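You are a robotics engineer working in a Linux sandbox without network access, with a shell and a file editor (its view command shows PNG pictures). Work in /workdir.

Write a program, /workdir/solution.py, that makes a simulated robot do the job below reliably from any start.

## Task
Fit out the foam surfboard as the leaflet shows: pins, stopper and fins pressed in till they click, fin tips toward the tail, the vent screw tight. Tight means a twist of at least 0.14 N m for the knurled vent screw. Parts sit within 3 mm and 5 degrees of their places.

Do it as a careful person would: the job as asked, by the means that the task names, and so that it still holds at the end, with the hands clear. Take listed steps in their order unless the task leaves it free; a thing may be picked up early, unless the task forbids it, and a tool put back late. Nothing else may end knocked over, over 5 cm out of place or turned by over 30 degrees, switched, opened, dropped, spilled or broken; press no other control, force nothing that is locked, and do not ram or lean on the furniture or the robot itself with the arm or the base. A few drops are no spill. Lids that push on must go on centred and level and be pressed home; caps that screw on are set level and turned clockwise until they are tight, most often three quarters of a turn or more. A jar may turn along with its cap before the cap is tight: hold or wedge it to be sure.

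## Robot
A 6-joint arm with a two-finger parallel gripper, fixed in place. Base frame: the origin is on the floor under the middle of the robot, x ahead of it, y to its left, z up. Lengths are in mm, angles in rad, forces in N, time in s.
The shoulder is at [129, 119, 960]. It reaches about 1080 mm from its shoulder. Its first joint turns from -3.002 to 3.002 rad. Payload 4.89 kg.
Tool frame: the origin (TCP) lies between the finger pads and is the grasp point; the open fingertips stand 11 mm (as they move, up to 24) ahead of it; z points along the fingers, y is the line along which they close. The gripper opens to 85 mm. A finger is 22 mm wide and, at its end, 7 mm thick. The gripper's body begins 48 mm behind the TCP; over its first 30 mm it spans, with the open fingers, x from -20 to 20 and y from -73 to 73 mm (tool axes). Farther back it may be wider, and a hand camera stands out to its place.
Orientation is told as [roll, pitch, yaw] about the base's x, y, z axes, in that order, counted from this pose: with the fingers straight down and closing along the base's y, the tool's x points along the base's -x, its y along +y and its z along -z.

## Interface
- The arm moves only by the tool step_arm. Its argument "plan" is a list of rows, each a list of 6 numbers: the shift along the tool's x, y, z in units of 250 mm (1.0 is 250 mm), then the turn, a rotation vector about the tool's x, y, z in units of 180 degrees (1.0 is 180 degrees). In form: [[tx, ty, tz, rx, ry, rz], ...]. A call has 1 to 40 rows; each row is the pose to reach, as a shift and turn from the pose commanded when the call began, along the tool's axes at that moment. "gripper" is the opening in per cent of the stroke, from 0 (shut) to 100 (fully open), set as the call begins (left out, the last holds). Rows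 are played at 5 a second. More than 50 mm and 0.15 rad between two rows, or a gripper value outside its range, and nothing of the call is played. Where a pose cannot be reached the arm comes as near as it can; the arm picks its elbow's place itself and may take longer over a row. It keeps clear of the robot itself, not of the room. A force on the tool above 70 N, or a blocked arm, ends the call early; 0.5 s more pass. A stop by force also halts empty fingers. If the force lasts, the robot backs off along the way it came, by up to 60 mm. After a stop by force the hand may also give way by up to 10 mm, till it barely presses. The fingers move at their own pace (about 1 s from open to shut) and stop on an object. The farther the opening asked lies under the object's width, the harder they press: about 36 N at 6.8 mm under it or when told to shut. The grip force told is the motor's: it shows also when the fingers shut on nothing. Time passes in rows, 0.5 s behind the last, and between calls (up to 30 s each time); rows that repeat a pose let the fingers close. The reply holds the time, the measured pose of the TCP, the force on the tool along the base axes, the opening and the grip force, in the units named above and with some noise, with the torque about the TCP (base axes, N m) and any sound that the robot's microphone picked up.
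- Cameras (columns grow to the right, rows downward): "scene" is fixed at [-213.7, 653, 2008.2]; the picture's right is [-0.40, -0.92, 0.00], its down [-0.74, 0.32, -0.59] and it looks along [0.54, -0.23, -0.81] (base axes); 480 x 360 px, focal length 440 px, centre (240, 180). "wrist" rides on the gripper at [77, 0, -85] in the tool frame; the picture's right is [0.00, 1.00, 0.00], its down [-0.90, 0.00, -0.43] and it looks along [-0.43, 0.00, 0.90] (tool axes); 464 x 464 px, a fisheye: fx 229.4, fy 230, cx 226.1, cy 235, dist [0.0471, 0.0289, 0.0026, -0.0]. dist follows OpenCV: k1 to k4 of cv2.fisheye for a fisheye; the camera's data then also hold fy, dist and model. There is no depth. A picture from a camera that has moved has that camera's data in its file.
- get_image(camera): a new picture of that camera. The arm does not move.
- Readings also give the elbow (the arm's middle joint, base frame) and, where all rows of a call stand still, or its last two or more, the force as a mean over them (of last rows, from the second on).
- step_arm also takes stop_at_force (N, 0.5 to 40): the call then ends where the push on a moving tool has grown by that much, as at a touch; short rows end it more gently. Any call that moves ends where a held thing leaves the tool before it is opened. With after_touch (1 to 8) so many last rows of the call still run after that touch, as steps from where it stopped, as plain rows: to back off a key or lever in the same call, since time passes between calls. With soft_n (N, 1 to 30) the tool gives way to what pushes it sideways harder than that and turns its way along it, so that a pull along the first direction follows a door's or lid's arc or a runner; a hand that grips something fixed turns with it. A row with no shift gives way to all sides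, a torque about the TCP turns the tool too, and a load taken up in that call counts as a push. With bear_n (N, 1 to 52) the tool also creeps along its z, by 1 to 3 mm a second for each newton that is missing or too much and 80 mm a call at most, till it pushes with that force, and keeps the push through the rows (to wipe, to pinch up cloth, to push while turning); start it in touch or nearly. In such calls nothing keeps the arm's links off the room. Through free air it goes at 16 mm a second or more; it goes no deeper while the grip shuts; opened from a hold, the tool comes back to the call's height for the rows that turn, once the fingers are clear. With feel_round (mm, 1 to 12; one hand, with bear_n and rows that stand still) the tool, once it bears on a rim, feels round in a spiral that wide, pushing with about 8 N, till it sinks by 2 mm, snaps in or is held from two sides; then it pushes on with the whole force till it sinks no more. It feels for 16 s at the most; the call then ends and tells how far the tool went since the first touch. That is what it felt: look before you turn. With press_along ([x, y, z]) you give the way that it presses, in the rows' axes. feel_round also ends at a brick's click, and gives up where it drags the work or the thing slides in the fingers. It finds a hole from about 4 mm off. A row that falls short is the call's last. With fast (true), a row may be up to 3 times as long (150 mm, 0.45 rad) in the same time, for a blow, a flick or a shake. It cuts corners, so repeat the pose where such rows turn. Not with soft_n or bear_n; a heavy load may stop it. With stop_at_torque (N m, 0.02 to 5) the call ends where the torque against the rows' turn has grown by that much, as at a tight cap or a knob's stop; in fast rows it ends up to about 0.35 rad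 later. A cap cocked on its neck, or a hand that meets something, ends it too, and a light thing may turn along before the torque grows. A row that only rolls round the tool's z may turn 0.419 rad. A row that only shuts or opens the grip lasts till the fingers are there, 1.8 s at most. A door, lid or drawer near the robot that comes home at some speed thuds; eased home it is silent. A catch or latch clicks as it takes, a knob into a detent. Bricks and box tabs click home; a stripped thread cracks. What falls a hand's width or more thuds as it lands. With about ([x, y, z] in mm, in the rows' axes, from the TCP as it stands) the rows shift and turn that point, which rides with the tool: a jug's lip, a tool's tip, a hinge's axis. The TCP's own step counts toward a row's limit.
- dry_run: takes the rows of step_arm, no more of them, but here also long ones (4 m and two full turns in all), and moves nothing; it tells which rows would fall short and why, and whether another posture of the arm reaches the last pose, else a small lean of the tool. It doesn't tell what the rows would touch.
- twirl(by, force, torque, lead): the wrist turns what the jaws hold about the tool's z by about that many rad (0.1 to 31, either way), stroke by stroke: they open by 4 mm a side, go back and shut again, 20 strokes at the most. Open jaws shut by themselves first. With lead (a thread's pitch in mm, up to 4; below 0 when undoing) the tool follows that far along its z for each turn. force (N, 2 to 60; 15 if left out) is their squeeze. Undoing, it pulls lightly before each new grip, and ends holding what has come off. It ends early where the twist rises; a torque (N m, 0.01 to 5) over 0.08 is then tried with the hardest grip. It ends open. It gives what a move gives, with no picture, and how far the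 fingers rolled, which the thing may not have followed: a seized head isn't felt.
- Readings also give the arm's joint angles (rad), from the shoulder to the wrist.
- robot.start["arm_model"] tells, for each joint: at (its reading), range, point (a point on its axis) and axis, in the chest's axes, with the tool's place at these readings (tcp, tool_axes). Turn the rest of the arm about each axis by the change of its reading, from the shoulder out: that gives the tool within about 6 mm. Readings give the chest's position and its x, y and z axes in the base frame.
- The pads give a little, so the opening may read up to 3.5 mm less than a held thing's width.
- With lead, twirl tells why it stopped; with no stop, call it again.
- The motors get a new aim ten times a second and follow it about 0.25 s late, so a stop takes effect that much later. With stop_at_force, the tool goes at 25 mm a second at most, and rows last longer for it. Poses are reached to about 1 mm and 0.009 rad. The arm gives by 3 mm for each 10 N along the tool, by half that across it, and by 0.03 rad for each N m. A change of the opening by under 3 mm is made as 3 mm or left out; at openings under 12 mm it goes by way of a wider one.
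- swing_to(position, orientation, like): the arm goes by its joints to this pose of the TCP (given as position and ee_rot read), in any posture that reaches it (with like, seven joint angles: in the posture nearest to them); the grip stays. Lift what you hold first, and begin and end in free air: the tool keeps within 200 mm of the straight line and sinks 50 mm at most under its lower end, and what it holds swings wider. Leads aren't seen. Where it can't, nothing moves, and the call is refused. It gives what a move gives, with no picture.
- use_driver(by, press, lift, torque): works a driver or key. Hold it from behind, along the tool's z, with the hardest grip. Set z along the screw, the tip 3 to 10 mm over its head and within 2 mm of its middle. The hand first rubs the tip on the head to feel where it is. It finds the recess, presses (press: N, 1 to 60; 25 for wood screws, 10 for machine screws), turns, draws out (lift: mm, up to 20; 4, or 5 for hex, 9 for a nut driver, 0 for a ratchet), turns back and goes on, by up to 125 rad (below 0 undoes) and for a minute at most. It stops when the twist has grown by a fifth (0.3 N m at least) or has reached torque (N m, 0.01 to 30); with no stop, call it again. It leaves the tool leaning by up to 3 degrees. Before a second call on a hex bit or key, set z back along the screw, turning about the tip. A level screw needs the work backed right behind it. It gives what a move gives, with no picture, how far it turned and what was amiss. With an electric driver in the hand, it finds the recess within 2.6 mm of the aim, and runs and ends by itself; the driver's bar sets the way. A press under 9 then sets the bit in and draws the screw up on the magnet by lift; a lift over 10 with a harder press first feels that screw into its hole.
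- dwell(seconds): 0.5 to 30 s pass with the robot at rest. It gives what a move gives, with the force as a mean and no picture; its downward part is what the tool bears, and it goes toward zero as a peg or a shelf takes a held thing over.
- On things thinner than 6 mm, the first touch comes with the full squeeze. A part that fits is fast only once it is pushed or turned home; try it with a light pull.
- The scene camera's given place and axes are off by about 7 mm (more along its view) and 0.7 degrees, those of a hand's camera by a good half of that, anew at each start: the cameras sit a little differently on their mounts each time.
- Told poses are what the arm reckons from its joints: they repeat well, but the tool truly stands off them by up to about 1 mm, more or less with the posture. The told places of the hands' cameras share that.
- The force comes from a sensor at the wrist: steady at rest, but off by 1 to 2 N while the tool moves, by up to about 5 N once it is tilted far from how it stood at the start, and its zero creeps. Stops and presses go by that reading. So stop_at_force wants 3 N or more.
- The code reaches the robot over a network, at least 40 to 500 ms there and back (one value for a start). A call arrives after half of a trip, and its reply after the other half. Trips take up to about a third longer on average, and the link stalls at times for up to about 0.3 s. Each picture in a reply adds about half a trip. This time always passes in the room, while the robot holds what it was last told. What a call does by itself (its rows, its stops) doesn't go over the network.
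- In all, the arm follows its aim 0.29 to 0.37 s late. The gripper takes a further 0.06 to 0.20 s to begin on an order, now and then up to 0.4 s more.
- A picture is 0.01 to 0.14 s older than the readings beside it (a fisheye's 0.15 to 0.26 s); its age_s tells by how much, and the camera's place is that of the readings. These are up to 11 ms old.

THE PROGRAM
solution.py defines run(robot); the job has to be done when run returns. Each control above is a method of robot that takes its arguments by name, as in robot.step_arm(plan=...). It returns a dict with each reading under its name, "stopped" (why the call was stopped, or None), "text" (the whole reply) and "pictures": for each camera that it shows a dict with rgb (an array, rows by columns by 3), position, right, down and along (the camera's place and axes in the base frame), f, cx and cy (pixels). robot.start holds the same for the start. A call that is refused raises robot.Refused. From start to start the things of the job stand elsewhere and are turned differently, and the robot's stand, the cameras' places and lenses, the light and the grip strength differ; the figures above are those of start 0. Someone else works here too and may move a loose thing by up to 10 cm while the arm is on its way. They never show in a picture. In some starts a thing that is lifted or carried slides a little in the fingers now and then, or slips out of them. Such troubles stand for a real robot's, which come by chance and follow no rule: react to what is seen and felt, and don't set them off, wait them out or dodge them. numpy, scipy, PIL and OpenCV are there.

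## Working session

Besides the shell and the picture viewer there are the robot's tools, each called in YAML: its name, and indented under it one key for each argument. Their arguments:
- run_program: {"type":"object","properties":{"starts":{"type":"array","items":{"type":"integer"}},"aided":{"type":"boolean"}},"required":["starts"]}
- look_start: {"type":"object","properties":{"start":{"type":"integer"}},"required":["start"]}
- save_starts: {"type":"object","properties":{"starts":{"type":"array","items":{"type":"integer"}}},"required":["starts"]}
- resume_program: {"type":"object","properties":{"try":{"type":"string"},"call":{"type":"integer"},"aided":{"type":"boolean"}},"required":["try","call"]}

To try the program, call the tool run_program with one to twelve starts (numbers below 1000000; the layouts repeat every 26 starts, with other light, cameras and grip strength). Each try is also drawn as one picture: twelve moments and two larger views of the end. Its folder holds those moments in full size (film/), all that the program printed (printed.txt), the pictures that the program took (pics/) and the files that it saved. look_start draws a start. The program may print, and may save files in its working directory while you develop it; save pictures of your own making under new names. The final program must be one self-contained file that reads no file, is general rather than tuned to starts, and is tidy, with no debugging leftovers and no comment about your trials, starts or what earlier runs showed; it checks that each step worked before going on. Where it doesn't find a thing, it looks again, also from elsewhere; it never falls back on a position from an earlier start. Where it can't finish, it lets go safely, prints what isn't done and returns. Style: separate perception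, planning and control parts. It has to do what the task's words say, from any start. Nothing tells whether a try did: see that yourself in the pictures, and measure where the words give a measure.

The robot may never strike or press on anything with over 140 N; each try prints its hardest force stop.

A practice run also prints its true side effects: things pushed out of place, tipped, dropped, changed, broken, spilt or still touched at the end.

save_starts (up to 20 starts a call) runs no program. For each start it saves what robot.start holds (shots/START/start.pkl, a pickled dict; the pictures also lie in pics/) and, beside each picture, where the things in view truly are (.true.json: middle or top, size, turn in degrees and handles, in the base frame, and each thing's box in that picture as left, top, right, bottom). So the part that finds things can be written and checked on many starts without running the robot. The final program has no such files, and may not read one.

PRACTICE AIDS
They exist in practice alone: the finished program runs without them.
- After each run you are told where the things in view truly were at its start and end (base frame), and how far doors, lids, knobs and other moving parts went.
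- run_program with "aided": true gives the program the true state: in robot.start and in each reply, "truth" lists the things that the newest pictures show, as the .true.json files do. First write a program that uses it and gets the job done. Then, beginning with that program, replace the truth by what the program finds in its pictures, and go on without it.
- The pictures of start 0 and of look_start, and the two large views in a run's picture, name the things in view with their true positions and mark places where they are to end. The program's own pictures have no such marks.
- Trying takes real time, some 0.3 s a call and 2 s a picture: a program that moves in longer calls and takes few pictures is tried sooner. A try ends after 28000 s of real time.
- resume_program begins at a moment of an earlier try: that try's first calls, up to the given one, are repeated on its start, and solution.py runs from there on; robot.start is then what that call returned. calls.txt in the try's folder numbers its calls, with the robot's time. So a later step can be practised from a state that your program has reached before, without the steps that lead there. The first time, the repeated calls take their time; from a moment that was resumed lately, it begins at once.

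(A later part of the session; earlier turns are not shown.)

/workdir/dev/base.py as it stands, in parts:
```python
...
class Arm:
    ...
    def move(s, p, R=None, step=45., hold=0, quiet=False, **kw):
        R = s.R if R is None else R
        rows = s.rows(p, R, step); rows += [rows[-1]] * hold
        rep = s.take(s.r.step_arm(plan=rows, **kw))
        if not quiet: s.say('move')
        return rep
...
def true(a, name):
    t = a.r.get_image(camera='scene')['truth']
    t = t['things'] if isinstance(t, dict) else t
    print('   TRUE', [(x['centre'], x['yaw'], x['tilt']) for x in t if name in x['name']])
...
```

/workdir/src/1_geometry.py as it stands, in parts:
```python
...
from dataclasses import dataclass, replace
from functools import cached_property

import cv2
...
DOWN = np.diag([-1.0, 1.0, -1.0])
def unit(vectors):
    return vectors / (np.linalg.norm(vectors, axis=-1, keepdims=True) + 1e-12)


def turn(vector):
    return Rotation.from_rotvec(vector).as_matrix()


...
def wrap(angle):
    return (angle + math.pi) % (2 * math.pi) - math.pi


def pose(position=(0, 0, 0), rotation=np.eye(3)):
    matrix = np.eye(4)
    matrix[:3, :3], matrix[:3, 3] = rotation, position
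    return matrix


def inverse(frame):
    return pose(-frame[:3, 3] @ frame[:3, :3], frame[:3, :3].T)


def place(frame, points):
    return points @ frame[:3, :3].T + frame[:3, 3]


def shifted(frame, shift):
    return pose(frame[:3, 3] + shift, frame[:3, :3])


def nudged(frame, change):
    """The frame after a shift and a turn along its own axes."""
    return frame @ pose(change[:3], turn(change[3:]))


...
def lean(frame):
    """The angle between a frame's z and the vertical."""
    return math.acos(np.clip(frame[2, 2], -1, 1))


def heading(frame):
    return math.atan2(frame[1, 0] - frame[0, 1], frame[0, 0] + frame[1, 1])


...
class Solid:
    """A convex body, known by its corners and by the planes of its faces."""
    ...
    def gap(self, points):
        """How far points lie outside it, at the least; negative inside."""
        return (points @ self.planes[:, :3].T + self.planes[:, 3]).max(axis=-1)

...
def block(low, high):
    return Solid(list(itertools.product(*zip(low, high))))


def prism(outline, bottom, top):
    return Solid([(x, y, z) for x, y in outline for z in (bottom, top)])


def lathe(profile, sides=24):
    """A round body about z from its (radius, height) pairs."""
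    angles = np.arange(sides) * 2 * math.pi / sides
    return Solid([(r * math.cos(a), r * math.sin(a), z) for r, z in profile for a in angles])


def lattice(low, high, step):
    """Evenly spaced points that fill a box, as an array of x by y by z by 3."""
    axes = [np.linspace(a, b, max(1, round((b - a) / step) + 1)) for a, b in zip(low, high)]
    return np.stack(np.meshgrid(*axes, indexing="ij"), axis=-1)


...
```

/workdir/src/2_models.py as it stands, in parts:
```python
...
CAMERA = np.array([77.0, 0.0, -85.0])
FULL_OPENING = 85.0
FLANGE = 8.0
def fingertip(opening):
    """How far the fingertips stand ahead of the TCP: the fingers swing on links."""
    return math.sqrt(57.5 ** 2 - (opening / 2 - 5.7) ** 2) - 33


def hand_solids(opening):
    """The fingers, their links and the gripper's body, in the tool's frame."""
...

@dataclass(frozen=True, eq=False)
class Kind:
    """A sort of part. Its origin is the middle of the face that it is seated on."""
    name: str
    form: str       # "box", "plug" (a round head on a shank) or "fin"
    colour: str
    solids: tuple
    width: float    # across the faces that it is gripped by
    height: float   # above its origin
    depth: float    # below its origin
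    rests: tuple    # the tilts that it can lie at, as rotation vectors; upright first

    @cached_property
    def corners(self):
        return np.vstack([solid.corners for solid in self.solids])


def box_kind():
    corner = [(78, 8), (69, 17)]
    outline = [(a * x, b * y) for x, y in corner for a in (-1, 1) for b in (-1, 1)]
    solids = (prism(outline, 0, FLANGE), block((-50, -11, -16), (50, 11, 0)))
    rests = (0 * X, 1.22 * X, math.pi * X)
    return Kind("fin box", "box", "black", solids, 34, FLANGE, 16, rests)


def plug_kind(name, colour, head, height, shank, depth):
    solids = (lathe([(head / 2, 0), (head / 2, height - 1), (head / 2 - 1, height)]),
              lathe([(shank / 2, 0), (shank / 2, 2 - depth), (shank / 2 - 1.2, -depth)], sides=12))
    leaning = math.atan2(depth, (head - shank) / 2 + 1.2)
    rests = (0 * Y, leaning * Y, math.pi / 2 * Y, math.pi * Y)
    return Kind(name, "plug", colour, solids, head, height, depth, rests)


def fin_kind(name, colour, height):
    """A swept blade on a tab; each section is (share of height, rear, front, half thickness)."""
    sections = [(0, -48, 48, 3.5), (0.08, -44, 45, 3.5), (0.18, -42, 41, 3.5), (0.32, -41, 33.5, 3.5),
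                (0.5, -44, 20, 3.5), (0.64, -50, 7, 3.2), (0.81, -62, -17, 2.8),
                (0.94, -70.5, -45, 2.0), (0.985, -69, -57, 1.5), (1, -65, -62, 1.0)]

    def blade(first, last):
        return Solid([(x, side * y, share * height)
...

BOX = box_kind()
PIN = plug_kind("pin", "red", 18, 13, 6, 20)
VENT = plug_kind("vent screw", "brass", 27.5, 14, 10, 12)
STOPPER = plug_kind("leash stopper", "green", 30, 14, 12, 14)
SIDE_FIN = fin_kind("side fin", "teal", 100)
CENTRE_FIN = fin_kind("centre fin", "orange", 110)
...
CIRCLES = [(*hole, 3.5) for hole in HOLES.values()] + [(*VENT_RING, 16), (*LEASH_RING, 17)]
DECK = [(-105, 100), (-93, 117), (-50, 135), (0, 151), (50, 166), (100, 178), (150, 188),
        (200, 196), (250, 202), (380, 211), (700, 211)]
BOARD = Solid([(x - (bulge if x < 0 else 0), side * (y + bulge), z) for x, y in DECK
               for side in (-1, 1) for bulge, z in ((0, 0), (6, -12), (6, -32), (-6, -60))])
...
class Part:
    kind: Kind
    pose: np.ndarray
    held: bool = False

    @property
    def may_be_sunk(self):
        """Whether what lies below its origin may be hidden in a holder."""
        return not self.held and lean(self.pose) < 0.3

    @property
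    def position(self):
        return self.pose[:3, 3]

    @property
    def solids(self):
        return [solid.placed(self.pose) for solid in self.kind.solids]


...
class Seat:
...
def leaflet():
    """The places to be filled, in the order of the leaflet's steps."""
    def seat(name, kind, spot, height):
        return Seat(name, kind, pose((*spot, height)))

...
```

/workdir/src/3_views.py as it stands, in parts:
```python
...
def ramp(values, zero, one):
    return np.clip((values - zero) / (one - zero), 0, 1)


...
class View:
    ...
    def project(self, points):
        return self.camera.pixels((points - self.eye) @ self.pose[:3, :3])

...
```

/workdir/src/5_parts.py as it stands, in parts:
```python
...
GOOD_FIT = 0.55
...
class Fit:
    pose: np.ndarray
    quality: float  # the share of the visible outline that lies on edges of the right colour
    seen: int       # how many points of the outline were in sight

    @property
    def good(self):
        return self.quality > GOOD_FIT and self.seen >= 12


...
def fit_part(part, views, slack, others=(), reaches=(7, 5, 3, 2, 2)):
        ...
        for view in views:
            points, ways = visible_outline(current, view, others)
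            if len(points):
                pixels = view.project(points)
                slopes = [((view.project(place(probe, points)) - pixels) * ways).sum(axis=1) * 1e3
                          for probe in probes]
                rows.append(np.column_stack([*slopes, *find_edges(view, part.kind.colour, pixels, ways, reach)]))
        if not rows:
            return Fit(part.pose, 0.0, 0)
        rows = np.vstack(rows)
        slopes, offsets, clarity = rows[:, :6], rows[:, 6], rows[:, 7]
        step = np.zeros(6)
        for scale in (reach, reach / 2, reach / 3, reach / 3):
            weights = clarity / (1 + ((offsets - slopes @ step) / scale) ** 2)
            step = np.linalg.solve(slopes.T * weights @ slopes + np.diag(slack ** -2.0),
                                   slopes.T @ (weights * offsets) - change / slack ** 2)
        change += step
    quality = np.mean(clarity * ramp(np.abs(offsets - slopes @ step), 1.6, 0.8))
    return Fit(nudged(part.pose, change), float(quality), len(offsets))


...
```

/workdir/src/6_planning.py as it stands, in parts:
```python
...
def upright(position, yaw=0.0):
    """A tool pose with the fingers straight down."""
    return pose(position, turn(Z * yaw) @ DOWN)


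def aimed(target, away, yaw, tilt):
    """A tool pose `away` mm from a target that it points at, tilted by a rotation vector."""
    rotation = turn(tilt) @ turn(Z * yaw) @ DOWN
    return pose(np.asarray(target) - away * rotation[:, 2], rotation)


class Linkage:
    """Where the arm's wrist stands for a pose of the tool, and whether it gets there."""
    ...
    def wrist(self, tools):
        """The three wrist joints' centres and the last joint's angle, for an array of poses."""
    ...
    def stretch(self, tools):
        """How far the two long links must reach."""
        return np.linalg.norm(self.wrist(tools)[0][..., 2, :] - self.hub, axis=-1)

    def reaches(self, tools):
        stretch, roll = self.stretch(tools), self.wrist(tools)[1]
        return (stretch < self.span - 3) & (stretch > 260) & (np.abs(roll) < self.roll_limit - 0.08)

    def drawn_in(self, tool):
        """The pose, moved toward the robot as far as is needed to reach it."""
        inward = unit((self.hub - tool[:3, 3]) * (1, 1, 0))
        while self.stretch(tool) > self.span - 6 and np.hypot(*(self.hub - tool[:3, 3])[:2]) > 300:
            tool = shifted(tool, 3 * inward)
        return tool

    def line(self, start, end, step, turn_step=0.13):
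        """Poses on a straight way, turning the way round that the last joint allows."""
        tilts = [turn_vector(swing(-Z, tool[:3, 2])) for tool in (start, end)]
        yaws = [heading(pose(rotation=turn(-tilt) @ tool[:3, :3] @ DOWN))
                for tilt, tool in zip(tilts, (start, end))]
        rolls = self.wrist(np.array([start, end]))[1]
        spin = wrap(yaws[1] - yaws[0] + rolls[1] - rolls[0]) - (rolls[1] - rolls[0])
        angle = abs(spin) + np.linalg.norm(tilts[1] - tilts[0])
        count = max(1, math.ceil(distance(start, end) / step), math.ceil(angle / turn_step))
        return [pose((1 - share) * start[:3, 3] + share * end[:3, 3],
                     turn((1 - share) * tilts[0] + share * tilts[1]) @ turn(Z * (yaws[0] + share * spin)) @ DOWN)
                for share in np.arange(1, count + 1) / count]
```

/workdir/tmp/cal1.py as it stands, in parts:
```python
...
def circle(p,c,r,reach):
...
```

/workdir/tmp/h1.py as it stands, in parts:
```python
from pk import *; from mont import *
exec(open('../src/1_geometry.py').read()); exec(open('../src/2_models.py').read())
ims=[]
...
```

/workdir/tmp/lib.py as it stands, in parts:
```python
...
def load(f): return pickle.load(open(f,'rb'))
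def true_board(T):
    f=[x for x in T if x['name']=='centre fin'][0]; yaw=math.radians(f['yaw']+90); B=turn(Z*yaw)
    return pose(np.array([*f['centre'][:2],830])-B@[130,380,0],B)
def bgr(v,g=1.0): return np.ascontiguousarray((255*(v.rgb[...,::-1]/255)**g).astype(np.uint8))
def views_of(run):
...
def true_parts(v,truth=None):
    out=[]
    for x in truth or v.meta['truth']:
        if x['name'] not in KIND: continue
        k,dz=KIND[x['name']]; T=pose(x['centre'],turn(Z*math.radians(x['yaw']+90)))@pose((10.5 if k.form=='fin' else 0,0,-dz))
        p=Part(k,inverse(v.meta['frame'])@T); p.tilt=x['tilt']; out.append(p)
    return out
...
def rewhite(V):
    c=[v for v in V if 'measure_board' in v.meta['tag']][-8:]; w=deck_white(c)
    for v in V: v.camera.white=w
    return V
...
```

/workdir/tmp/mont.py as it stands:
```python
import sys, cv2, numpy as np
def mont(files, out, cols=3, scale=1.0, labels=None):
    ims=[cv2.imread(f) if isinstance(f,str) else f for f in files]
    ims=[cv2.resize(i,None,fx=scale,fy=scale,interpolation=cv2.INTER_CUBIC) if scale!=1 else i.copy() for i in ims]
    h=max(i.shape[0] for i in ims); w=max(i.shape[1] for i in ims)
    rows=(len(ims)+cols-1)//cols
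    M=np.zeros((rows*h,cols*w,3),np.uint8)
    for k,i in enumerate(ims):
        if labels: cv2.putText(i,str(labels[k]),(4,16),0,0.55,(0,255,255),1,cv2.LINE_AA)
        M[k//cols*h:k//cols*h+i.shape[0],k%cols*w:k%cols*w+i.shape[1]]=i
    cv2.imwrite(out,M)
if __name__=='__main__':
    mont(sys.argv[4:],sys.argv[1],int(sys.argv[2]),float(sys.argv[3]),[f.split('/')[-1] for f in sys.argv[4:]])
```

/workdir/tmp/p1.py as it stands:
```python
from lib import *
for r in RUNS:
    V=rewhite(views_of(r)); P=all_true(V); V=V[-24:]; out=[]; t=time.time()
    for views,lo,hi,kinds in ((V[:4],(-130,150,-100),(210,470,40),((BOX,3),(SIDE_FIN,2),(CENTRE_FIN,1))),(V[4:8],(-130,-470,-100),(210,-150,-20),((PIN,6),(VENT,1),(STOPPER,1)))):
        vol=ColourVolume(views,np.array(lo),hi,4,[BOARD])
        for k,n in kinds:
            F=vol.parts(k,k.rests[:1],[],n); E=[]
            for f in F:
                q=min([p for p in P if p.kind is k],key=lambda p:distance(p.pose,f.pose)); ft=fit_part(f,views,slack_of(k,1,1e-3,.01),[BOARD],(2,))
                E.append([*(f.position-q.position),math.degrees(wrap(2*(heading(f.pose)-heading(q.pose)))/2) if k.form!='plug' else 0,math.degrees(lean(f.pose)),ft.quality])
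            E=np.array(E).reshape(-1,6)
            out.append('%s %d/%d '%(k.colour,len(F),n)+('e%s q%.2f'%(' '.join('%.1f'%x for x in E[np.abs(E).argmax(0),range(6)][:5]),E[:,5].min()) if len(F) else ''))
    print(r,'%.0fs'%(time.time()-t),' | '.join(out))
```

```bash
cd /workdir/src && python3 - <<'E'
s=open('1_geometry.py').read()
s=s.replace("import cached_property\n","import cached_property, lru_cache\n")
s+='''def skin(solids, step):
    """Points that cover the faces of some solids, about `step` apart."""
    points = []
    for solid in solids:
        for a, b, c in solid.corners[ConvexHull(solid.corners).simplices]:
            count = math.ceil(2 * max(np.linalg.norm(side) for side in (b - a, c - a, c - b)) / step)
            points += [a + (i * (b - a) + j * (c - a)) / count
                       for i in range(count + 1) for j in range(count + 1 - i)]
    points = np.array(points)
    _, kept = np.unique(np.rint(points / step), axis=0, return_index=True)
    return np.vstack([points[kept]] + [solid.corners for solid in solids])


'''
open('1_geometry.py','w').write(s)

s=open('2_models.py').read()
a=s.index('@dataclass(frozen=True, eq=False)\nclass Kind'); b=s.index('BOX = box_kind()')
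s=s[:a]+'''@lru_cache(maxsize=None)
def hand_balls(opening):
    """The hand with its camera and mounting as balls: their centres and radii."""
    points = skin(hand_solids(opening), 8)
    balls = [(*CAMERA + (4, 0, -9), 27), (55, 0, -112, 18), (0, 0, -165, 46), (0, 0, -200, 48)]
    balls = np.vstack([np.column_stack([points, np.zeros(len(points))]), balls])
    return balls[:, :3], balls[:, 3]


@dataclass(frozen=True)
class Grip:
    """Where the pads can meet a part: the point between them and the line along which they close."""
    point: tuple
    axis: tuple
    width: float
    cost: float = 0.0


@dataclass(frozen=True, eq=False)
class Kind:
    """A sort of part. Its origin is the middle of the face that it is seated on."""
    name: str
    form: str       # "box", "plug" (a round head on a shank) or "fin"
    colour: str
    solids: tuple
    height: float   # above its origin
    depth: float    # below its origin
    tips: float     # the height of the fingertips when it is held for fitting
    grips: tuple    # the one for fitting first
    rests: tuple    # the tilts that it can lie at, as rotation vectors; upright first
    symmetry: int   # how many turns about its z leave it as it was

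    @property
    def width(self):
        return self.grips[0].width

    @cached_property
    def corners(self):
        return np.vstack([solid.corners for solid in self.solids])

    @cached_property
    def skin(self):
        return skin(self.solids, 6)

    def alike(self, frame):
        """All the poses that look like this one."""
        return [frame @ pose(rotation=turn(Z * 2 * math.pi * k / self.symmetry)) for k in range(self.symmetry)]


def box_kind():
    outline = [(a * x, b * y) for x, y in ((78, 8), (69, 17)) for a in (-1, 1) for b in (-1, 1)]
    solids = (prism(outline, 0, FLANGE), block((-50, -11, -16), (50, 11, 0)))
    grips = [Grip((x, 0, 4), (0, 1, 0), 34, abs(x) / 100) for x in (0, -20, 20, -40, 40, -58, 58)]
    return Kind("fin box", "box", "black", solids, height=FLANGE, depth=16, tips=-4, grips=tuple(grips),
                rests=(0 * X, 1.22 * X, math.pi * X), symmetry=2)


def plug_kind(name, colour, head, height, shank, depth):
    solids = (lathe([(head / 2, 0), (head / 2, height - 1), (head / 2 - 1, height)]),
              lathe([(shank / 2, 0), (shank / 2, 2 - depth), (shank / 2 - 1.2, -depth)], sides=12))
    leaning = math.atan2(depth, (head - shank) / 2 + 1.2)
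    return Kind(name, "plug", colour, solids, height, depth, tips=1.5,
                grips=(Grip((0, 0, height / 2), (0, 1, 0), head),),
                rests=(0 * Y, leaning * Y, math.pi / 2 * Y, math.pi * Y), symmetry=24)


def fin_kind(name, colour, height):
    """A swept blade on a tab; each section is (share of height, rear, front, half thickness)."""
    sections = [(0, -48, 48, 3.5), (0.08, -44, 45, 3.5), (0.18, -42, 41, 3.5), (0.32, -41, 33.5, 3.5),
                (0.5, -44, 20, 3.5), (0.64, -50, 7, 3.2), (0.81, -62, -17, 2.8),
                (0.94, -70.5, -45, 2.0), (0.985, -69, -57, 1.5), (1, -65, -62, 1.0)]

    def blade(first, last):
        return Solid([(x, side * y, share * height)
                      for share, rear, front, half in sections[first:last + 1] for side in (-1, 1)
                      for x, y in ((rear, 0.6), (0.4 * rear + 0.6 * front, half), (front, 0.8))])

    solids = [blade(*span) for span in ((0, 1), (1, 3), (3, 4), (4, 5), (5, 9))]
    solids.append(block((-38.5, -3.2, -15), (38.5, 3.2, 0)))
    return Kind(name, "fin", colour, tuple(solids), height, depth=15, tips=32,
                grips=(Grip((0, 0, 48), (0, 1, 0), 7),),
                rests=(0 * X, math.pi / 2 * X, -math.pi / 2 * X), symmetry=1)


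'''+s[b:]
s=s.replace('''    held: bool = False
''','''    held: bool = False
    home: np.ndarray = None     # where it stood in its holder
''')
open('2_models.py','w').write(s)

s=open('5_parts.py').read()
s=s.replace('''    seen: int       # how many points of the outline were in sight

    @property
    def good(self):
        return self.quality > GOOD_FIT and self.seen >= 12
''','''    doubt: float    # how far it could still be shifted along its x or y

    @property
    def good(self):
        return self.quality > GOOD_FIT and self.doubt < 1.5
''')
s=s.replace("return Fit(part.pose, 0.0, 0)","return Fit(part.pose, 0.0, FAR)")
s=s.replace('''    quality = np.mean(clarity * ramp(np.abs(offsets - slopes @ step), 1.6, 0.8))
    return Fit(nudged(part.pose, change), float(quality), len(offsets))''','''    support = clarity * ramp(np.abs(offsets - slopes @ step), 1.6, 0.8)
    firmness = support @ np.minimum(slopes[:, :2] ** 2, 4) + slack[:2] ** -2.0
    return Fit(nudged(part.pose, change), float(support.sum() / max(len(support), 16)),
               float(firmness.min() ** -0.5))''')
open('5_parts.py','w').write(s)

s=open('6_planning.py').read()
s+='''@dataclass
class Move:
    """A way to take hold of a part, and the pose to leave it in."""
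    tool: np.ndarray
    width: float
    goal: np.ndarray
    manner: str     # "fit", "drag", "stick" (into a hole) or "lay" (on a flat spot)

    @property
    def opening(self):
        return min(self.width + 13, FULL_OPENING)


class Planner:
    """Knows what stands where, and finds grasps and routes that keep clear of it."""

    ROOMY = 20.0
    RISES = (0, 10, 22, 36, 52, 70, 95)

    def __init__(self, linkage, parts):
        self.linkage, self.parts = linkage, parts
        self.bench = min(place(part.pose, part.kind.corners)[:, 2].min() for part in parts)
        self.floors = [block((-900, -900, self.bench - 99), (900, 900, self.bench))]
        for form, rim in (("plug", (20, 20, 0)), ("fin", (8, 18, 0))):
            group = [part for part in parts if part.kind.form == form]
            feet = np.vstack([place(part.pose, part.kind.corners[np.abs(part.kind.corners[:, 2]) < 1])
                              for part in group])
            top = np.median([part.position[2] for part in group]) - 0.5
            self.floors.append(block((*(feet.min(axis=0) - rim)[:2], self.bench - 9),
                                     (*(feet.max(axis=0) + rim)[:2], top)))
        self.unseen = []
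        for side in (-1, 1):
            front = 70 + max([part.position[0] for part in parts if part.position[1] * side > 0], default=100)
            self.unseen.append(block((front, side * 215, self.bench), (900, side * 900, self.bench + 280)))

    def solids(self, skip=None):
        """Everything that can hide a part."""
        return [BOARD] + [solid for part in self.parts if part is not skip for solid in part.solids]

    def obstacles(self, skip=None):
        """Solids, each with the room that is to be left round it."""
        loose = [(solid, 0.0 if lean(part.pose) < 0.05 and abs(part.position[2]) < 2 else 1.5)
                 for part in self.parts if part is not skip for solid in part.solids]
        return loose + [(solid, 0.0) for solid in [BOARD] + self.floors + self.unseen]

    def room(self, balls, radii, obstacles):
        """The smallest gap between each set of balls and the obstacles, up to ROOMY."""
        gaps = np.full(len(balls), self.ROOMY)
        reach = radii[:, None] + self.ROOMY
        lows, highs = balls - reach, balls + reach
        lowest, highest = lows.min(axis=1), highs.max(axis=1)
        for solid, margin in obstacles:
            low, high = solid.bounds
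            sets = np.flatnonzero(((highest > low) & (lowest < high)).all(axis=1))
            which, ball = np.nonzero(((highs[sets] > low) & (lows[sets] < high)).all(axis=2))
            np.minimum.at(gaps, sets[which], solid.gap(balls[sets[which], ball]) - radii[ball] - margin)
        return gaps

    def hand_room(self, tools, opening, obstacles, load=None):
        """The room round the hand, the wrist and a load (given in the tool's frame)."""
        tools = np.array(tools)
        points, radii = hand_balls(round(opening))
        if load is not None:
            points = np.vstack([points, place(load.pose, load.kind.skin)])
        balls = points @ tools[:, :3, :3].transpose(0, 2, 1) + tools[:, None, :3, 3]
        radii = np.r_[radii, np.zeros(len(points) - len(radii)), 62, 62, 62]
        return self.room(np.hstack([balls, self.linkage.wrist(tools)[0]]), radii, obstacles)

    def part_room(self, kind, poses, obstacles):
        return self.room(np.array([place(frame, kind.skin) for frame in poses]), np.zeros(len(kind.skin)), obstacles)

    def accessible(self, tools, opening, obstacles, margin=0.8):
        """The indices of those tool poses that can be come down to from above."""
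        tools = np.array(tools)
        for first in range(0, len(tools), 48):
            batch = np.arange(first, min(first + 48, len(tools)))
            batch = batch[self.linkage.reaches(tools[batch])]
            for rise in self.RISES:
                if len(batch):
                    raised = [shifted(tool, Z * rise) for tool in tools[batch]]
                    batch = batch[self.hand_room(raised, opening, obstacles) > margin + min(rise / 5, 2)]
            yield from batch

    def route(self, start, goal, opening, load=None, skip=None):
        """Waypoints up, across and down again, no higher than is needed; None if there is no way."""
        obstacles = self.obstacles(skip)

        def room(first, second):
            return self.hand_room([first] + self.linkage.line(first, second, 10), opening, obstacles, load).min()

        snug = min(3, *self.hand_room([start, goal], opening, obstacles, load)) - 1.5
        lowest = max(start[2, 3], goal[2, 3])
        for height in lowest + np.arange(0, 340 - min(lowest, 250), 12):
            up, over = (self.linkage.drawn_in(shifted(tool, Z * (height - tool[2, 3]))) for tool in (start, goal))
            if room(up, over) > 10 and min(room(start, up), room(over, goal)) > snug:
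                return [up, over, goal]
        return None

    # ---- taking a part for fitting ------------------------------------------

    def fitting_move(self, part, seat):
        """Take an upright part from straight above, if it can be lifted out and put in like that."""
        kind = part.kind
        if lean(part.pose) > (0.3 if kind.form == "box" else 0.15):
            return None
        obstacles = self.obstacles(skip=part)
        lifted = [shifted(part.pose, Z * rise) for rise in (kind.depth + 12, 45, 65, 90)]
        if self.part_room(kind, lifted, obstacles).min() < 2:
            return None
        holds = [pose((grip.point[0], 0, kind.tips + fingertip(kind.width)), DOWN)
                 for grip in kind.grips if grip.axis == kind.grips[0].axis and grip.cost < 0.3]
        options = [(frame @ hold, hold) for hold in holds for frame in kind.alike(part.pose)]
        options.sort(key=lambda option: abs(tool_yaw(option[0])) + abs(option[1][0, 3]) / 100)
        opening = kind.width + 13
        for index in self.accessible([tool for tool, _ in options], opening, obstacles):
            tool, hold = options[index]
            seats = sorted(kind.alike(seat.pose), key=lambda frame: abs(tool_yaw(frame @ hold)))
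            ends = [shifted(frame @ hold, Z * 6) for frame in seats]
            for end in self.accessible(ends, opening, obstacles):
                return Move(tool, kind.width, seats[end] @ inverse(hold) @ inverse(part.pose) @ tool
                            @ inverse(tool) @ part.pose @ hold @ inverse(hold), "fit")
        return None


'''
open('6_planning.py','w').write(s)
E
```

```text
(no output)
```

```bash
cd /workdir/src && python3 - <<'E'
s=open('6_planning.py').read()
a=s.index('@dataclass\nclass Move'); b=s.index('class Planner')
s=s[:a]+'''@dataclass
class Move:
    """A way to take hold of a part, and the pose to leave it in."""
    manner: str         # "fit", "stick" (loosely into a hole), "lay" (on the deck) or "drag"
    start: np.ndarray   # the part's pose
    hold: np.ndarray    # the tool's pose in the part's frame
    width: float
    goal: np.ndarray


def opening_for(width):
    return min(width + 13, FULL_OPENING)


def ways_to_hold(part):
    """Every grasp with the jaws closing about level, the plainest first: (cost, start, hold, width)."""
    kind, frame = part.kind, part.pose
    if kind.form == "plug" and abs(frame[2, 2]) < 0.999:
        level = unit(np.cross(Z, frame[:3, 2]))
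        frame = pose(frame[:3, 3], np.column_stack([np.cross(level, frame[:3, 2]), level, frame[:3, 2]]))
    rolls = (0, -0.1, 0.1, -0.2, 0.2) if kind.form == "box" and lean(frame) < 0.3 else (0,)
    angles = list(itertools.product(np.arange(-7, 8) * 0.17, rolls))
    tilts = Rotation.from_euler("YX", angles).as_matrix()
    spots = [(0, 8), (0, 5), (0, 2), (-6, 8), (6, 8), (-6, 4), (6, 4), (-9, 9), (9, 9)]
    ways = []
    for start, grip, sign in itertools.product(kind.alike(frame), kind.grips, (1, -1)):
        axis, up = sign * unit(np.array(grip.axis, float)), start[2, :3]
        if abs(axis @ up) > (0.05 if kind.form == "plug" else 0.4) or (sign < 0 and kind.symmetry > 1 and not axis[2]):
            continue
        down = unit(axis * (axis @ up) - up)
        for (pitch, roll), rotation in zip(angles, np.column_stack([np.cross(axis, down), axis, down]) @ tilts):
            for rank, (side, depth) in enumerate(spots):
                hold = pose(grip.point + rotation @ (side, 0, depth - fingertip(grip.width)), rotation)
                ways.append((grip.cost + pitch ** 2 + 3 * abs(roll) + rank / 20, start, hold, grip.width))
    return sorted(ways, key=lambda way: way[0] + abs(tool_yaw(way[1] @ way[2])) / 8)


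'''+s[b:]
s=s.replace('''def aimed(target''','''def tool_yaw(tool):
    """The turn about the vertical that, with the smallest tilt after it, gives a tool's pose."""
    x, y = tool[:3, 0], tool[:3, 1]
    return math.atan2(-x[1] - y[0], y[1] - x[0])


def aimed(target''')
s=s.replace('''        yaws = [heading(pose(rotation=turn(-tilt) @ tool[:3, :3] @ DOWN))
                for tilt, tool in zip(tilts, (start, end))]
''','''        yaws = [tool_yaw(start), tool_yaw(end)]
''')
a=s.index('    # ---- taking a part for fitting')
s=s[:a]+'''    # ---- choosing what to do with a part ------------------------------------

    def liftable(self, kind, frame, obstacles):
        lifted = [shifted(frame, Z * rise) for rise in range(round(kind.depth) + 4, 110, 10)]
        return self.part_room(kind, lifted, obstacles).min() > 2

    def fitting_move(self, part, seat):
        """Take an upright part from straight above, if it can be lifted and put in like that."""
        kind, obstacles = part.kind, self.obstacles(skip=part)
        if lean(part.pose) > 0.3 or not self.liftable(kind, part.pose, obstacles):
            return None
        holds = [pose((grip.point[0], 0, kind.tips + fingertip(kind.width)), DOWN)
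                 for grip in kind.grips if grip.axis == kind.grips[0].axis and grip.cost < 0.3]
        options = sorted(itertools.product(kind.alike(part.pose), holds),
                         key=lambda pair: abs(tool_yaw(pair[0] @ pair[1])) + abs(pair[1][0, 3]) / 100)
        options = [(start, hold) for start, hold in options
                   if kind.form == "fin" or abs(tool_yaw(start @ hold)) < 2.2]
        opening = opening_for(kind.width)
        for index in self.accessible([start @ hold for start, hold in options], opening, obstacles):
            start, hold = options[index]
            goals = sorted(kind.alike(seat.pose), key=lambda goal: abs(tool_yaw(goal @ hold)))
            for end in self.accessible([shifted(goal @ hold, Z * 6) for goal in goals], opening, obstacles):
                return Move("fit", start, hold, kind.width, goals[end])
        return None

    def open_holds(self, part, limit):
        """The plainest of a part's grasps that the hand has room for."""
        obstacles = self.obstacles(skip=part) + [(solid, 0.0) for solid in part.solids]
        ways, found = ways_to_hold(part), []
        for width in {way[3] for way in ways}:
            same = [way for way in ways if way[3] == width]
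            free = self.accessible([start @ hold for _, start, hold, _ in same], opening_for(width), obstacles)
            found += [same[index] for index in itertools.islice(free, limit)]
        return sorted(found, key=lambda way: way[0])

    def dragging_move(self, part):
        """Slide a part that is hemmed in along the bench, to where the hand has room."""
        kind, obstacles = part.kind, self.obstacles(skip=part)
        beside = [(solid, margin) for solid, margin in obstacles if solid is not self.floors[0]]
        if place(part.pose, kind.corners)[:, 2].min() > self.bench + 5:
            return None
        shifts = sorted(lattice((-140, -140, 0), (140, 140, 0), 10).reshape(-1, 3), key=np.linalg.norm)
        shifts = [shift for shift in shifts[1:] if (part.position + shift)[0] > min(DECK[0][0] + 60, part.position[0] - 1)]
        yaw = wrap(2 * heading(part.pose)) / 2 if kind.form == "box" else 0
        above = upright((*part.position[:2], self.bench + 12 + fingertip(kind.width)), yaw)
        snug = min(3, self.part_room(kind, [part.pose], beside)[0] - 1)
        holds = self.open_holds(part, 40)
        free = self.accessible([shifted(above, shift) for shift in shifts], opening_for(kind.width), obstacles, 5)
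        for shift in (shifts[index] for index in itertools.islice(free, 120)):
            way = [shift * share + 2 * Z for share in np.linspace(0, 1, 14)]
            if (self.part_room(kind, [shifted(part.pose, step) for step in way], beside).min() < snug
                    or not self.liftable(kind, shifted(part.pose, shift), obstacles)):
                continue
            for _, start, hold, width in holds[:12]:
                tools = np.array([shifted(start @ hold, step) for step in way])
                if (self.linkage.reaches(tools).all() and self.hand_room(tools, width, obstacles).min() > 2
                        and list(self.accessible(tools[-1:], opening_for(width), obstacles))):
                    return Move("drag", start, hold, width, shifted(start, shift))
        return None

    def righting_goals(self, part, seat):
        """Poses that bring a fallen part upright or nearer to it: (manner, cost, pose)."""
        kind = part.kind
        if kind.form == "fin" or (kind.form == "plug" and lean(part.pose) < 2.2):
            holes = [seat.pose] + ([] if part.home is None else [part.home])
            return [("stick", rank * 0.3, shifted(goal, Z * (kind.depth - 9)))
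                    for rank, hole in enumerate(holes) for goal in kind.alike(hole)]
        tilts = [math.pi / 2 * Y, -math.pi / 2 * Y] if kind.form == "plug" else [0.45 * X, -0.45 * X]
        goals = []
        for spot, tilt, step in itertools.product(FLAT_SPOTS, tilts, range(12)):
            rotation = turn(Z * step * math.pi / 6) @ turn(tilt)
            goals.append(pose((*spot, 1 - (kind.corners @ rotation[2]).min()), rotation))
        others = [(solid, 0.0) for solid in self.solids(skip=part)[1:]]
        return [("lay", 0.0, goal) for goal, room in zip(goals, self.part_room(kind, goals, others)) if room > 15]

    def righting_move(self, part, seat):
        """Take a fallen part with the hand leaning one way and put it down leaning the other."""
        obstacles = self.obstacles(skip=part)
        if not self.liftable(part.kind, part.pose, obstacles):
            return None
        options = []
        for (cost, start, hold, width), (manner, extra, goal) in itertools.product(
                self.open_holds(part, 150), self.righting_goals(part, seat)):
            end = goal @ hold
            tilt = math.acos(np.clip(-end[2, 2], -1, 1))
            if tilt < 1.6:
                options.append((cost + extra + tilt ** 2 + abs(tool_yaw(end)) / 8,
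                                Move(manner, start, hold, width, goal)))
        moves = [move for _, move in sorted(options, key=lambda option: option[0])]
        for width in dict.fromkeys(move.width for move in moves):
            same = [move for move in moves if move.width == width][:3000]
            for index in self.accessible([move.goal @ move.hold for move in same], opening_for(width), obstacles):
                return same[index]
        return None


'''
open('6_planning.py','w').write(s)
s=open('2_models.py').read()
s=s.replace("DECK = [","FLAT_SPOTS = [(235, 0), (235, 70), (235, -70), (60, 62), (60, -62), (-45, 70)]\nDECK = [")
open('2_models.py','w').write(s)
E
cd ../tmp && cat >> lib.py <<'E'
def true_world(i):
    s=load('/workdir/shots/%d/start.pkl'%i); T={}
    for f in glob.glob('/workdir/shots/%d/pics/*.true.json'%i):
        t=json.load(open(f)); t=t['things'] if isinstance(t,dict) else t
        for x in t: T[(x['name'],*x['centre'])]=x
    T=list(T.values()); B=true_board(T)
    class v: meta=dict(frame=B)
    P=[p for p in true_parts(v,T) if p.kind is BOX]
    P+=[Part(PIN,pose((u,w,-62))) for u in (-50,0,50) for w in (-265,-325)]+[Part(VENT,pose((105,-265,-62))),Part(STOPPER,pose((105,-325,-62)))]
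    P+=[Part(SIDE_FIN,pose((140,w,-67))) for w in (260,320)]+[Part(CENTRE_FIN,pose((140,380,-67)))]
    for p in P: p.home=None if p.kind is BOX else p.pose.copy()
    lk=Linkage(s['arm_model'],np.array(s['chest position'])); lk.hub=place(inverse(B),lk.hub)
    return Planner(lk,P)
def tilt_of(T): return (np.degrees(Rotation.from_matrix(T[:3,:3]@DOWN).as_euler('xyz'))).round().astype(int)
E
cat > q1.py <<'E'
from lib import *
print(len(hand_balls(30)[0]),len(BOX.skin),len(SIDE_FIN.skin),len(PIN.skin))
for i in range(26):
    pl=true_world(i); out=[]; t=time.time(); done=[]
    for seat in leaflet():
        for k in range(3):
            C=[p for p in pl.parts if p.kind is seat.kind and p not in done]
            if not C: out.append('missing'); break
            M=[(p,pl.fitting_move(p,seat)) for p in C]; M=[m for m in M if m[1]]
            if M:
                p,m=M[0]
                if abs(m.hold[0,3])>1 or (p.kind is not BOX and abs(tool_yaw(m.start@m.hold))>.01): out.append('%s off%d yaw%s'%(p.kind.name,m.hold[0,3],tilt_of(m.start@m.hold)))
                r=pl.route(pl.linkage.drawn_in(shifted(m.start@m.hold,Z*(p.kind.depth+8))),shifted(m.goal@m.hold,Z*(p.kind.depth+14)),m.width,Part(p.kind,inverse(m.hold)),p)
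                if r is None: out.append('NOROUTE '+seat.name)
                elif i==2: out.append('%d'%r[0][2,3])
                p.pose=seat.pose; done.append(p); break
            p=C[0]; m=pl.dragging_move(p)
            if not m: out.append('STUCK %s %d'%(p.position.round(),len(pl.open_holds(p,40)))); break
            out.append('drag %s by %s x%d %s'%(p.position[:2].round(),(m.goal-m.start)[:2,3].round(),((m.start@m.hold)[:3,3]+fingertip(34)*(m.start@m.hold)[:3,2]-p.position)[0],tilt_of(m.start@m.hold))); p.pose=m.goal
    print(i,'%.0fs'%(time.time()-t),*out)
E
python3 q1.py
```

```text
1175 559 457 149
0 3s
1 2s drag [-31. 204.] by [ 0. 20.] x-18 [  0 -10  -2]
2 4s 49 85 drag [ 22. 200.] by [-20.  30.] x-60 [  0 -19  -3] 61 67 67 67 67 67 175 87 53 105 93 201
3 3s drag [-34. 198.] by [ 0. 20.] x0 [-11   0  19]
4 8s drag [-19. 192.] by [ 0. 30.] x-54 [-11 -29  12]
5 3s drag [-43. 199.] by [ 0. 20.] x0 [ -6 -19   9]
6 13s STUCK [ 67. 201. -74.] 3
7 2s
8 3s drag [-27. 205.] by [ 0. 20.] x0 [ -6 -10   8]
9 2s
10 4s drag [ 48. 202.] by [-50.  30.] x-56 [ -6 -10  -6]
11 5s drag [-16. 185.] by [ 0. 40.] x-56 [ -6 -29   2]
12 2s
13 2s
14 3s drag [ 56. 207.] by [-50.  20.] x-55 [  0 -10 -12]
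15 3s drag [-43. 188.] by [ 0. 30.] x-57 [  0 -10   3]
16 2s
17 11s STUCK [ 24. 198. -74.] 8
18 4s drag [-29. 191.] by [ 0. 30.] x-56 [ -6 -10   6]
19 3s drag [ 26. 202.] by [-20.  30.] x-36 [  0 -19 -11]
20 2s
21 2s
22 2s
23 2s drag [-33. 207.] by [-10.  10.] x0 [  0 -19   5]
24 2s fin box off-20 yaw[ 0  0 -8]
25 5s drag [ 42. 196.] by [-50.  30.] x-55 [-11 -19  -3]
```

```bash
cd /workdir/tmp && sed -i 's/(stretch > 260)/(stretch > 200)/' ../src/6_planning.py && cat > q2.py <<'E'
from lib import *
for i in (6,17):
    pl=true_world(i); B=sorted([p for p in pl.parts if p.kind is BOX],key=lambda p:p.position[1]); p=B[0]
    B[1].pose=pose((0,0,0)); B[2].pose=pose((120,122,0))
    H=pl.open_holds(p,40); print(i,len(H))
    for c,s,h,w in H[:8]:
        T=s@h; print(round(c,2),(T[:3,3]+fingertip(34)*T[:3,2]-p.position).round(),tilt_of(T),pl.hand_room([T],47,[(BOARD,0)]).round(1),pl.linkage.stretch(T).round())
    m=pl.dragging_move(p); print(m and (m.goal-m.start)[:3,3])
V=rewhite(views_of('014_start17')); ims=[]
for i in (3,6,-24,-23,-17,-14):
    v=V[i]
    if i>0:
        fr=inverse(V[-1].meta['frame'])@v.meta['frame']; v.pose=fr@v.told@V[-1].camera.mount
    im=cv2.resize(bgr(v,.7),None,fx=2,fy=2,interpolation=cv2.INTER_CUBIC)
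    P,_=BOARD.outline(v.eye,0.02); D=np.array([(x,s*y,0.) for x,y in DECK for s in (-1,1)])
    for uv in v.project(P)*2+.5: cv2.circle(im,(int(uv[0]),int(uv[1])),1,(0,0,255),-1)
    for uv in v.project(D)*2+.5: cv2.circle(im,(int(uv[0]),int(uv[1])),2,(255,0,255),-1)
    ims.append(im[:680])
mont(ims,'m1.png',3,0.7)
E
python3 q2.py
```

```text
6 3
1.74 [-57.  -1.   2.] [-11 -39   1] [1.3] 306.0
2.0 [-57.  -1.   3.] [-11 -49   1] [3.6] 297.0
2.2 [-59.  -2.  -3.] [-11 -49   1] [3.9] 297.0
[-90.  20.   0.]
17 31
1.17 [-38.  -1.  -1.] [-11 -19   0] [0.8] 209.0
1.17 [-38.  -1.  -1.] [  11   19 -180] [0.8] 209.0
1.21 [-57.  -2.  -4.] [-11 -10   0] [2.4] 233.0
1.21 [-57.  -2.  -4.] [  11   10 -180] [2.5] 233.0
1.22 [-39.  -0.   2.] [-11 -19   0] [1.8] 208.0
1.22 [-39.  -0.   2.] [  11   19 -180] [1.8] 208.0
1.26 [-57.  -1.  -1.] [-11 -10   0] [3.2] 232.0
1.26 [-57.  -1.  -1.] [  11   10 -180] [3.2] 232.0
[-30.  30.   0.]
```

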